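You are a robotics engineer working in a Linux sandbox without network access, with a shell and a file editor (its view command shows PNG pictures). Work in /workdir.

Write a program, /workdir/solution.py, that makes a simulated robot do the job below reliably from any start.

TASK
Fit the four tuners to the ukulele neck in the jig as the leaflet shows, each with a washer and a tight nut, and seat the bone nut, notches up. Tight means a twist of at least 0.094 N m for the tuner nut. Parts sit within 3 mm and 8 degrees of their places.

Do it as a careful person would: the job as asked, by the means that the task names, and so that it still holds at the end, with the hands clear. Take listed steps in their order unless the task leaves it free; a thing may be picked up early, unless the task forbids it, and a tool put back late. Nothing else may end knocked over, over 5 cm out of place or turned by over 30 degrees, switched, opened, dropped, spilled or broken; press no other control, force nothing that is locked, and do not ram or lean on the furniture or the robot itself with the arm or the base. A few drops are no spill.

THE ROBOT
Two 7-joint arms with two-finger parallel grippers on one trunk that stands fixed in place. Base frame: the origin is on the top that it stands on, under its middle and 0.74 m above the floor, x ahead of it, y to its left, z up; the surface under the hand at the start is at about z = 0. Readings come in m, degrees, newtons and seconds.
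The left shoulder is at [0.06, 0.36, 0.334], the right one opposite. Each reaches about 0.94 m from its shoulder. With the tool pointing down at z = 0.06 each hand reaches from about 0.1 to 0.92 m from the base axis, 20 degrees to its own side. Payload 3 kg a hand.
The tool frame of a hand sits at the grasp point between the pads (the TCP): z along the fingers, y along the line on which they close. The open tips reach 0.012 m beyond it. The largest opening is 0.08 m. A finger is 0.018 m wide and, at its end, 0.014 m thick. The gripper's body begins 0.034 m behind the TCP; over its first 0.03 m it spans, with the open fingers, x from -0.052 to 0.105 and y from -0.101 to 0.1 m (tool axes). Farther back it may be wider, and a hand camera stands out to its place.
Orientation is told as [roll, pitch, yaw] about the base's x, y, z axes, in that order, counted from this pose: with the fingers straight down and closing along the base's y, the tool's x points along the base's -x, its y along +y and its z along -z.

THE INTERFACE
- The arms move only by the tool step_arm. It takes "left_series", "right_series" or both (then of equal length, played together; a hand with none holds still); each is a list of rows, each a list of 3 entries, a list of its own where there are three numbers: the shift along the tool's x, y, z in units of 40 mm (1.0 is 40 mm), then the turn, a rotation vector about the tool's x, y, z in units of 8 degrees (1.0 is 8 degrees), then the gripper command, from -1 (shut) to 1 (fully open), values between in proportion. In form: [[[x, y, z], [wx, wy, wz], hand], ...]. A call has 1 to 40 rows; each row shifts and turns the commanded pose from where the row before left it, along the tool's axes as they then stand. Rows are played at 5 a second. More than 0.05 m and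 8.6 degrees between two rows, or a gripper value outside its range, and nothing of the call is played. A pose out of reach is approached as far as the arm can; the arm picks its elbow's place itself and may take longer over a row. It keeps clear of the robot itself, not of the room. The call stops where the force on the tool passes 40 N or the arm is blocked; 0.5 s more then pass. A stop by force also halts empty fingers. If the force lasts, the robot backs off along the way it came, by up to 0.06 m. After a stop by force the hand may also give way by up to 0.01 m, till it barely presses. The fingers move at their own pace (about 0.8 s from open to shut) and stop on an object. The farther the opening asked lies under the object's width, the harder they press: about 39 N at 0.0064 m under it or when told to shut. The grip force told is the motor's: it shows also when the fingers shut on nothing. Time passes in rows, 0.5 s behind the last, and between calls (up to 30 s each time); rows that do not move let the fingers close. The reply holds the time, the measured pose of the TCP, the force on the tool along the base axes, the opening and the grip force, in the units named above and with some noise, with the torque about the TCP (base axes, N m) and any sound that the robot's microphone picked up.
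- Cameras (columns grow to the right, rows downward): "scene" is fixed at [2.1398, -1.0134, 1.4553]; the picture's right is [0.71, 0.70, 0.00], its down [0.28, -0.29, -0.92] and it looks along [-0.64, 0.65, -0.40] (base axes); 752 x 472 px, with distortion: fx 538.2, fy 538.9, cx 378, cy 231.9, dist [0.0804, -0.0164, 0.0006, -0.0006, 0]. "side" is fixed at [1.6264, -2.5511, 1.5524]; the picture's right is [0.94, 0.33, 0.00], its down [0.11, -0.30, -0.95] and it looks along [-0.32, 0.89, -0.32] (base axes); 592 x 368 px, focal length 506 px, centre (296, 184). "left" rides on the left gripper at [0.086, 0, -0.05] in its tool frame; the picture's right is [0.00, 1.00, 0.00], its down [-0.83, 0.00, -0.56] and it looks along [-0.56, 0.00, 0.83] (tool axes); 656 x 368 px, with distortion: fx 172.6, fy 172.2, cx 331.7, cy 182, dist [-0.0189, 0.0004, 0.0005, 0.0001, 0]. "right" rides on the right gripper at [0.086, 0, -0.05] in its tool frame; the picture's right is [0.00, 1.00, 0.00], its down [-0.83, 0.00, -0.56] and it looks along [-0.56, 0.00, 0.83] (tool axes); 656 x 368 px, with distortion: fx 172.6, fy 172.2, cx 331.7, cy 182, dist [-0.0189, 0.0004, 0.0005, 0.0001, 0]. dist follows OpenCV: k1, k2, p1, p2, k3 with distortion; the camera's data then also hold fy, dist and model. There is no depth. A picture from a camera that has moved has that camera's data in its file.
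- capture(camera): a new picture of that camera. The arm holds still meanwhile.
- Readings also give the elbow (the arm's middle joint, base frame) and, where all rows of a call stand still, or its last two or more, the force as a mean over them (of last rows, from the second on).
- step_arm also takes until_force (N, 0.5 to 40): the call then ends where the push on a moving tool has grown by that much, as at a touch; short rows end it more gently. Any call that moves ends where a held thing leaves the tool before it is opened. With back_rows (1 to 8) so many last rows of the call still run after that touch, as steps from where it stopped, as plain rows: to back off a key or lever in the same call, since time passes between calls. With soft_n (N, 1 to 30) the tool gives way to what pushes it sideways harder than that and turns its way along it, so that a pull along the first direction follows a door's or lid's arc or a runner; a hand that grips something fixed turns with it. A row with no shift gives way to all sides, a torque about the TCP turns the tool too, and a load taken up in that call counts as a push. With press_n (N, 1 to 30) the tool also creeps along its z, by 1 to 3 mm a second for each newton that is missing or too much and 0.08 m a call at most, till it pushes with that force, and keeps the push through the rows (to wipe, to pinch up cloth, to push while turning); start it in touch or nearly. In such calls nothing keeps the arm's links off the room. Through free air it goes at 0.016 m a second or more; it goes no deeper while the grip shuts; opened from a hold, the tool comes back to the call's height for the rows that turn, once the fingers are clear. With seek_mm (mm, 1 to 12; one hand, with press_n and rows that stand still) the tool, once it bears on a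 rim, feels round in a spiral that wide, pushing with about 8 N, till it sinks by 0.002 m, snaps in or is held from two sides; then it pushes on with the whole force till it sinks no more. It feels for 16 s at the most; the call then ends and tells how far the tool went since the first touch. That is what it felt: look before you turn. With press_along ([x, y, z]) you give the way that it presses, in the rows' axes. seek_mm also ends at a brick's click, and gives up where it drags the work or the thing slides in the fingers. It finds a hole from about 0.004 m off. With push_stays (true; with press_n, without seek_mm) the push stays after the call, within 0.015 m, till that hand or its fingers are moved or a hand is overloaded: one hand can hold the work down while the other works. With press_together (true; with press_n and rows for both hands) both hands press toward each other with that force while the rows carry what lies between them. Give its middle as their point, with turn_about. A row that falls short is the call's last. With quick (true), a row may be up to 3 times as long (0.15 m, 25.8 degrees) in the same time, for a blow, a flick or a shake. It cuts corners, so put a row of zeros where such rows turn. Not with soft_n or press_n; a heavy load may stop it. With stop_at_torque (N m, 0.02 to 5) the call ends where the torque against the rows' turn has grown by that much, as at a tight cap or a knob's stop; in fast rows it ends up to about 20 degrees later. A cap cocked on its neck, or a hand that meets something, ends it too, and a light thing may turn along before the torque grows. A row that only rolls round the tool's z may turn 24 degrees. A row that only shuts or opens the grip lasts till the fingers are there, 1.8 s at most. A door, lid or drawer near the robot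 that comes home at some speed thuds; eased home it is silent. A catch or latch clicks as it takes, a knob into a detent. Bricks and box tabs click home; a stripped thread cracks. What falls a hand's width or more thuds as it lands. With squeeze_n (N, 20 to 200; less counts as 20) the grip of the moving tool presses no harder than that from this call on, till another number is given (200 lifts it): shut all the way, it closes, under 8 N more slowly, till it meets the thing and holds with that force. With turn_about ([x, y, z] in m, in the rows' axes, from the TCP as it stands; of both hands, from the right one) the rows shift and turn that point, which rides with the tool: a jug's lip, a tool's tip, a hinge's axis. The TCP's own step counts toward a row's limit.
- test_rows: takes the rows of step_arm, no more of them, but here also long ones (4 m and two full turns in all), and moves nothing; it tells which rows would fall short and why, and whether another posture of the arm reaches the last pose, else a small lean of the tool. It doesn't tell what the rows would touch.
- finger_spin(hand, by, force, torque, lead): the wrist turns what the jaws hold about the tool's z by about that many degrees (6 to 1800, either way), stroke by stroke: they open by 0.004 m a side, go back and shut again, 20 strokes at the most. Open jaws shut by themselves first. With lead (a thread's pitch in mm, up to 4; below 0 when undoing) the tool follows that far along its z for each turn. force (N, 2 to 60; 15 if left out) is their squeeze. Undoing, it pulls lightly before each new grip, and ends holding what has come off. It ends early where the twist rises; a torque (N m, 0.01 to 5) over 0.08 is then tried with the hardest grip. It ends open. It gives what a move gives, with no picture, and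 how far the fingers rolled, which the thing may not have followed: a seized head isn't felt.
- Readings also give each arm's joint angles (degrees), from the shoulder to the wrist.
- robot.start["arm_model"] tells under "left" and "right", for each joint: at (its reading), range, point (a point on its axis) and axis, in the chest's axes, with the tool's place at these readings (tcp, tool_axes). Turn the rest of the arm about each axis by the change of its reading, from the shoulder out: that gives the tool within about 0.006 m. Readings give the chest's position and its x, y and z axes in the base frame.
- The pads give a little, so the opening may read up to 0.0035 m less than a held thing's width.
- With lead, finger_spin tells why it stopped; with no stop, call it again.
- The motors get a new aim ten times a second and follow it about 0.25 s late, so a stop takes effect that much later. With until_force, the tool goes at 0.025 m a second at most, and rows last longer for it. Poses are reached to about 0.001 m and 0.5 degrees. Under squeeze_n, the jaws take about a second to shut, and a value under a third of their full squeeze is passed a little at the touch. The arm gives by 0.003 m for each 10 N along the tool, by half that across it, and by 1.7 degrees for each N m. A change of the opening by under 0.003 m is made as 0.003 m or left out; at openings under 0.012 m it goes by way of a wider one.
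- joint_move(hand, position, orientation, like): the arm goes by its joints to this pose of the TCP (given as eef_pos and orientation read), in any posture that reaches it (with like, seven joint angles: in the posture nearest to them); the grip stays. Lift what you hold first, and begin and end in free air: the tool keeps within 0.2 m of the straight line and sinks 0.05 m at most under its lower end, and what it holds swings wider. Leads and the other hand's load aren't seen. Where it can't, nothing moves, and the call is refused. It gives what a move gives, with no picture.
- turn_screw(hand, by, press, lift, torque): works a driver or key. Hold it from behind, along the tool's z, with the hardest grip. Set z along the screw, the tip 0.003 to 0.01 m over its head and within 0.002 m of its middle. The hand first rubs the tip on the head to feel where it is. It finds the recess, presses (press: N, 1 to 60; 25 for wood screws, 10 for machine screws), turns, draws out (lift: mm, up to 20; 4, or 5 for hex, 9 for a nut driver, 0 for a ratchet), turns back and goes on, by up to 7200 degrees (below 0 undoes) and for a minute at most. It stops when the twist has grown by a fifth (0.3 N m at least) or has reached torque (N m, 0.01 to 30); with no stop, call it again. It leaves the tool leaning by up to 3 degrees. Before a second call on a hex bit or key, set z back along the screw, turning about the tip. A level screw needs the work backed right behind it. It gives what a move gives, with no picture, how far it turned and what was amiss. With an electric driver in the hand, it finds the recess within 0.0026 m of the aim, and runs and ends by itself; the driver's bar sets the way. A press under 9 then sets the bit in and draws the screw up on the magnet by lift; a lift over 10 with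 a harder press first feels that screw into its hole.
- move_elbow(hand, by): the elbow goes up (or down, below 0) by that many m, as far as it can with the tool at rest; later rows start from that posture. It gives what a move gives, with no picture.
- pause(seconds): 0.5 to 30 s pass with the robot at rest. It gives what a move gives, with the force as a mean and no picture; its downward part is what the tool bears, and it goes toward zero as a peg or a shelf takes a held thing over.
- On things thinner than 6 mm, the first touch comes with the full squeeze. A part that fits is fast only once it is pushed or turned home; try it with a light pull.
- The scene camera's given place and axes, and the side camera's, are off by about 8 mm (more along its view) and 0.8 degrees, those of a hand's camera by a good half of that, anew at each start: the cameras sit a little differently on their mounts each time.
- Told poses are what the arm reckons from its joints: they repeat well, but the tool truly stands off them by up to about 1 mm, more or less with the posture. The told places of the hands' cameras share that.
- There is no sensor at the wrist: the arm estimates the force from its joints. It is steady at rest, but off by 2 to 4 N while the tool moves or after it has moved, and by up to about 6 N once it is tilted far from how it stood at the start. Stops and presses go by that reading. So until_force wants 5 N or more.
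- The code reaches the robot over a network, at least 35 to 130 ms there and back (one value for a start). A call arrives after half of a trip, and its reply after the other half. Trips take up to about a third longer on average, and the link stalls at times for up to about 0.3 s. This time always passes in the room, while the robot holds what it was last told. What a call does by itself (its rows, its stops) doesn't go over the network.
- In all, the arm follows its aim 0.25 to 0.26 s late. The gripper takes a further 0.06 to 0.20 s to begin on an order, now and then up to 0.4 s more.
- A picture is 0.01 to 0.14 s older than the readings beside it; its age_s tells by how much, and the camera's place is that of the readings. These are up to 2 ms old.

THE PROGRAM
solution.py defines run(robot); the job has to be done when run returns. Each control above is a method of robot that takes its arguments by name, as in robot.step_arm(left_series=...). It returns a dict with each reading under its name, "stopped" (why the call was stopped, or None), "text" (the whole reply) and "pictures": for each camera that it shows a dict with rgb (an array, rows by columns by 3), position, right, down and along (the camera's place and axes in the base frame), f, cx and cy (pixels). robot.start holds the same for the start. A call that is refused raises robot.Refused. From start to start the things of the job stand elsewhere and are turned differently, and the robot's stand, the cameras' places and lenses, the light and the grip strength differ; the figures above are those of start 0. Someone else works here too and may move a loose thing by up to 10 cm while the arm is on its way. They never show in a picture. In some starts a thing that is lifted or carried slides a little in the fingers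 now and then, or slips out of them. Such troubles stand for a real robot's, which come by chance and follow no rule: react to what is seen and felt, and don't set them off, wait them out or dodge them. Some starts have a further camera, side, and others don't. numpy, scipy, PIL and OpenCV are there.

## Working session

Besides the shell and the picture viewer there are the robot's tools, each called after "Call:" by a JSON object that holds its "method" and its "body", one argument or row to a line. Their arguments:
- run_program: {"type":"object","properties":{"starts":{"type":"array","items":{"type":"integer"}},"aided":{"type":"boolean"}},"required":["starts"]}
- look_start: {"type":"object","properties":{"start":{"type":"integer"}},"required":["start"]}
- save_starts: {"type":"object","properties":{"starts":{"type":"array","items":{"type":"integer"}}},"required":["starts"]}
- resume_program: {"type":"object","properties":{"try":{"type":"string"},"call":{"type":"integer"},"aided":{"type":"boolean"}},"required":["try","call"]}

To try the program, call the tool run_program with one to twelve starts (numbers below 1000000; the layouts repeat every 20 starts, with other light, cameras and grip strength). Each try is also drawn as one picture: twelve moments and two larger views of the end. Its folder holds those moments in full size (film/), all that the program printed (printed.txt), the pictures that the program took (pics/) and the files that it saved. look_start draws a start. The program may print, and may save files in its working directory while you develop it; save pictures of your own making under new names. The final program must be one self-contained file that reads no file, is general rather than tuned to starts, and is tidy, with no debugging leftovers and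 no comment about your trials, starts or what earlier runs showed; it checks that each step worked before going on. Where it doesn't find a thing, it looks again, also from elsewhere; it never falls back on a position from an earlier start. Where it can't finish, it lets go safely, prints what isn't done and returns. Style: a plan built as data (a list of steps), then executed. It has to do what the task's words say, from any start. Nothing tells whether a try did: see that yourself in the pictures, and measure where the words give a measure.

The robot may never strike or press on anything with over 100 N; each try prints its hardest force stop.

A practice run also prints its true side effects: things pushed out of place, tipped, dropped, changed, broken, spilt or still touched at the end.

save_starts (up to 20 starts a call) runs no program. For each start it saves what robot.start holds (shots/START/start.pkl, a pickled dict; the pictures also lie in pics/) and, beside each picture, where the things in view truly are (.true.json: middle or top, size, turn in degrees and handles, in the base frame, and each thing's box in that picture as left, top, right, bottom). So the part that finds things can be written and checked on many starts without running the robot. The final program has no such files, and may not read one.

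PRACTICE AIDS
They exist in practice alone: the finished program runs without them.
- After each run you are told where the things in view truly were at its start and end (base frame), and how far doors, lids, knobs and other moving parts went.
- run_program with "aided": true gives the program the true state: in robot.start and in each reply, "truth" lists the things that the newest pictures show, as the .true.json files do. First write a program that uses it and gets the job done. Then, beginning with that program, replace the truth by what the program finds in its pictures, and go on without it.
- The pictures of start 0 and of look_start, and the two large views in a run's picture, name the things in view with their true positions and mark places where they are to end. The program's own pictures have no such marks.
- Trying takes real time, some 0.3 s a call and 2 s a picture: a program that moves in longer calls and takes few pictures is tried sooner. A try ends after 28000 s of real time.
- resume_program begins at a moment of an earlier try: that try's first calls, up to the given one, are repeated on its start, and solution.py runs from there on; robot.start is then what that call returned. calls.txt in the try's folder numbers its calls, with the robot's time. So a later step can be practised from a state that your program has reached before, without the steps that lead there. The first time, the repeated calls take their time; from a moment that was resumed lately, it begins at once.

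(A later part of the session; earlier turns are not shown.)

View /workdir/v/b.png

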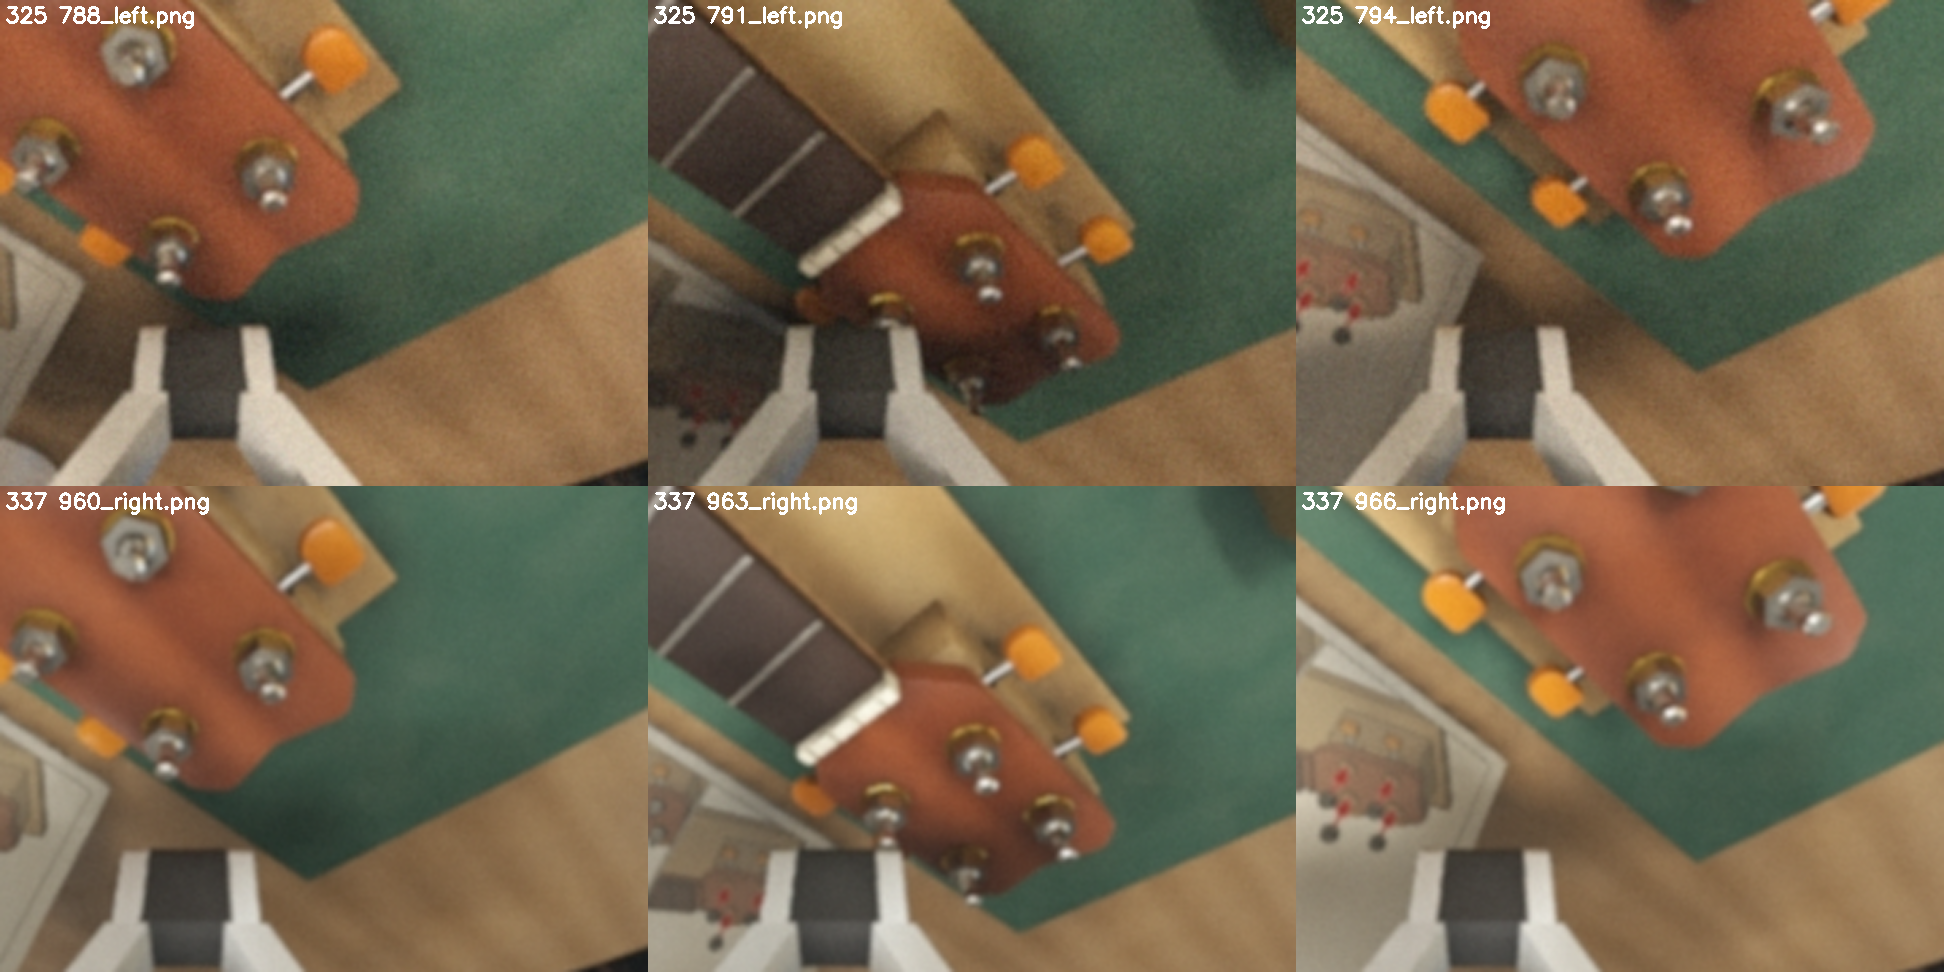

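View /workdir/v/a.png

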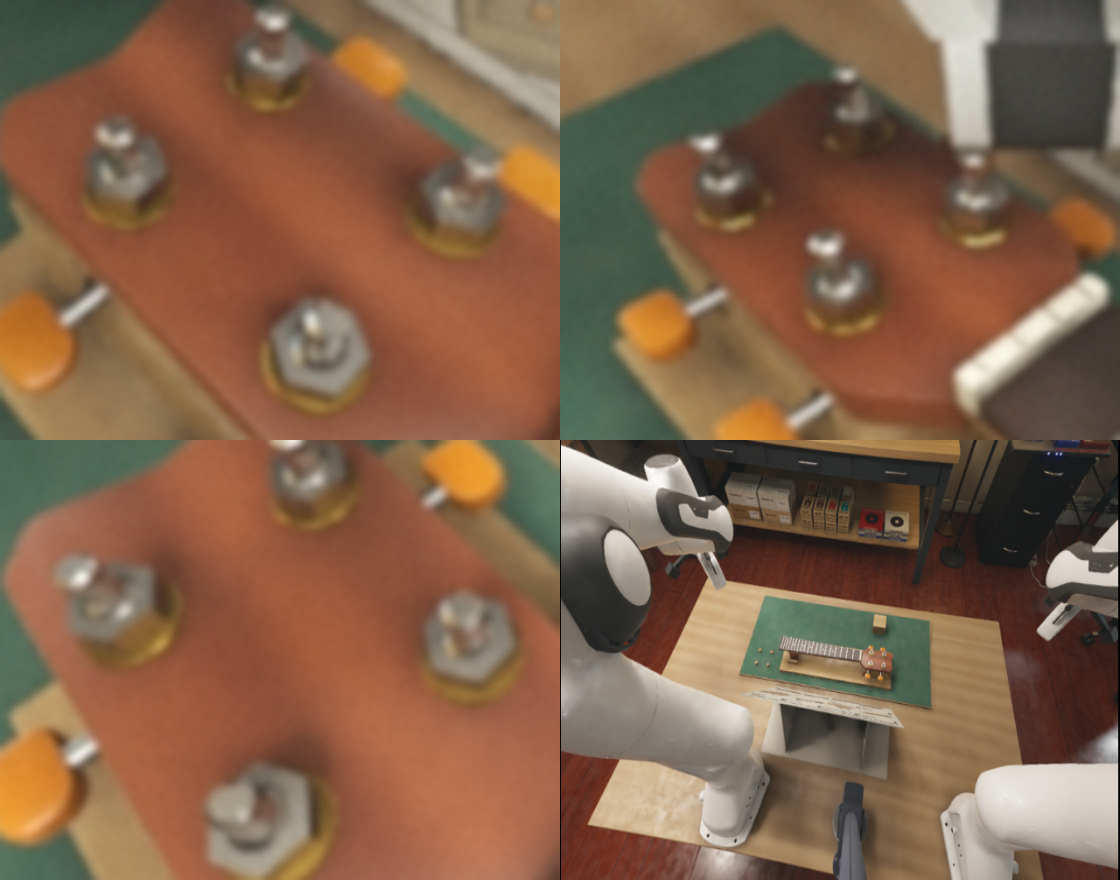

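```bash
cd /workdir && ls runs/051_start325 | head; head -5 runs/051_start325/calls.txt | cut -c1-250; for s in 323 324 325 326 327 328 329 330 331 334 336 337; do echo "== $s"; grep -n -i -E "force on|passed|left the|slip|thud|fell|blocked|62\.|crack" runs/051_start$s/calls.txt | cut -c1-220 | grep -v -E "^[0-9]+:[0-9]+ +(capture|test_rows)" | head -8; done
```

```text
calls.txt
film
film.png
pics
printed.txt
solution.py
1 0.1 s test_rows
2 3.5 s step_arm
3 3.7 s test_rows
4 9.5 s step_arm
5 9.6 s capture
== 323
33:33 62.1 s step_arm
34:34 62.2 s capture
35:35 62.4 s test_rows
173:173 262.6 s step_arm
174:174 262.7 s capture
175:175 262.9 s test_rows
256:256 362.0 s step_arm
528:528 662.0 s step_arm
== 324
33:33 62.2 s step_arm
34:34 62.3 s capture
35:35 62.3 s test_rows
103:103 162.3 s test_rows
104:104 162.4 s test_rows
201:201 262.9 s step_arm
571:571 762.4 s step_arm
592:592 862.0 s capture
== 325
186:186 262.8 s step_arm
276:276 362.4 s test_rows
277:277 362.6 s test_rows
570:570 862.9 s step_arm
== 326
36:36 62.6 s step_arm
37:37 62.6 s capture
38:38 62.7 s test_rows
216:216 262.5 s step_arm
311:311 362.6 s step_arm
653:653 1062.0 s step_arm
689:689 1262.1 s step_arm
690:690 1262.2 s capture
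== 327
387:387 462.6 s step_arm
474:474 562.5 s step_arm
475:475 562.6 s capture
476:476 562.7 s test_rows
569:569 662.5 s step_arm
570:570 662.5 s capture
692:692 962.2 s step_arm
721:721 1162.2 s step_arm
== 328
37:37 62.0 s capture
38:38 62.0 s test_rows
548:548 662.0 s step_arm
549:549 662.1 s capture
550:550 662.2 s test_rows
656:656 762.4 s step_arm
657:657 762.5 s capture
658:658 762.6 s test_rows
== 329
85:85 162.6 s test_rows
256:256 362.8 s step_arm
257:257 362.9 s test_rows
689:689 862.0 s test_rows
690:690 862.1 s test_rows
779:779 962.3 s test_rows
780:780 962.4 s test_rows
953:953 1662.4 s step_arm
== 330
36:36 62.8 s step_arm
37:37 62.8 s capture
38:38 62.9 s test_rows
185:185 262.2 s step_arm
382:382 462.9 s step_arm
588:588 862.9 s step_arm
== 331
203:203 262.1 s step_arm
204:204 262.1 s capture
205:205 262.2 s test_rows
300:300 362.1 s step_arm
301:301 362.2 s capture
390:390 462.2 s step_arm
391:391 462.2 s capture
392:392 462.3 s test_rows
== 334
36:36 62.3 s step_arm
37:37 62.4 s capture
38:38 62.5 s test_rows
170:170 262.9 s step_arm
258:258 362.0 s capture
351:351 462.9 s step_arm
442:442 562.8 s step_arm
645:645 962.0 s step_arm
== 336
399:399 462.0 s test_rows
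582:582 662.5 s step_arm
741:741 1162.0 s step_arm
742:742 1162.1 s capture
743:743 1162.3 s test_rows
778:778 1362.5 s step_arm
779:779 1362.6 s test_rows
816:816 1562.5 s step_arm
== 337
39:39 62.9 s step_arm
40:40 62.9 s capture
92:92 162.2 s step_arm
93:93 162.3 s capture
284:284 362.5 s step_arm
285:285 362.6 s capture
286:286 362.7 s test_rows
378:378 462.3 s step_arm
```

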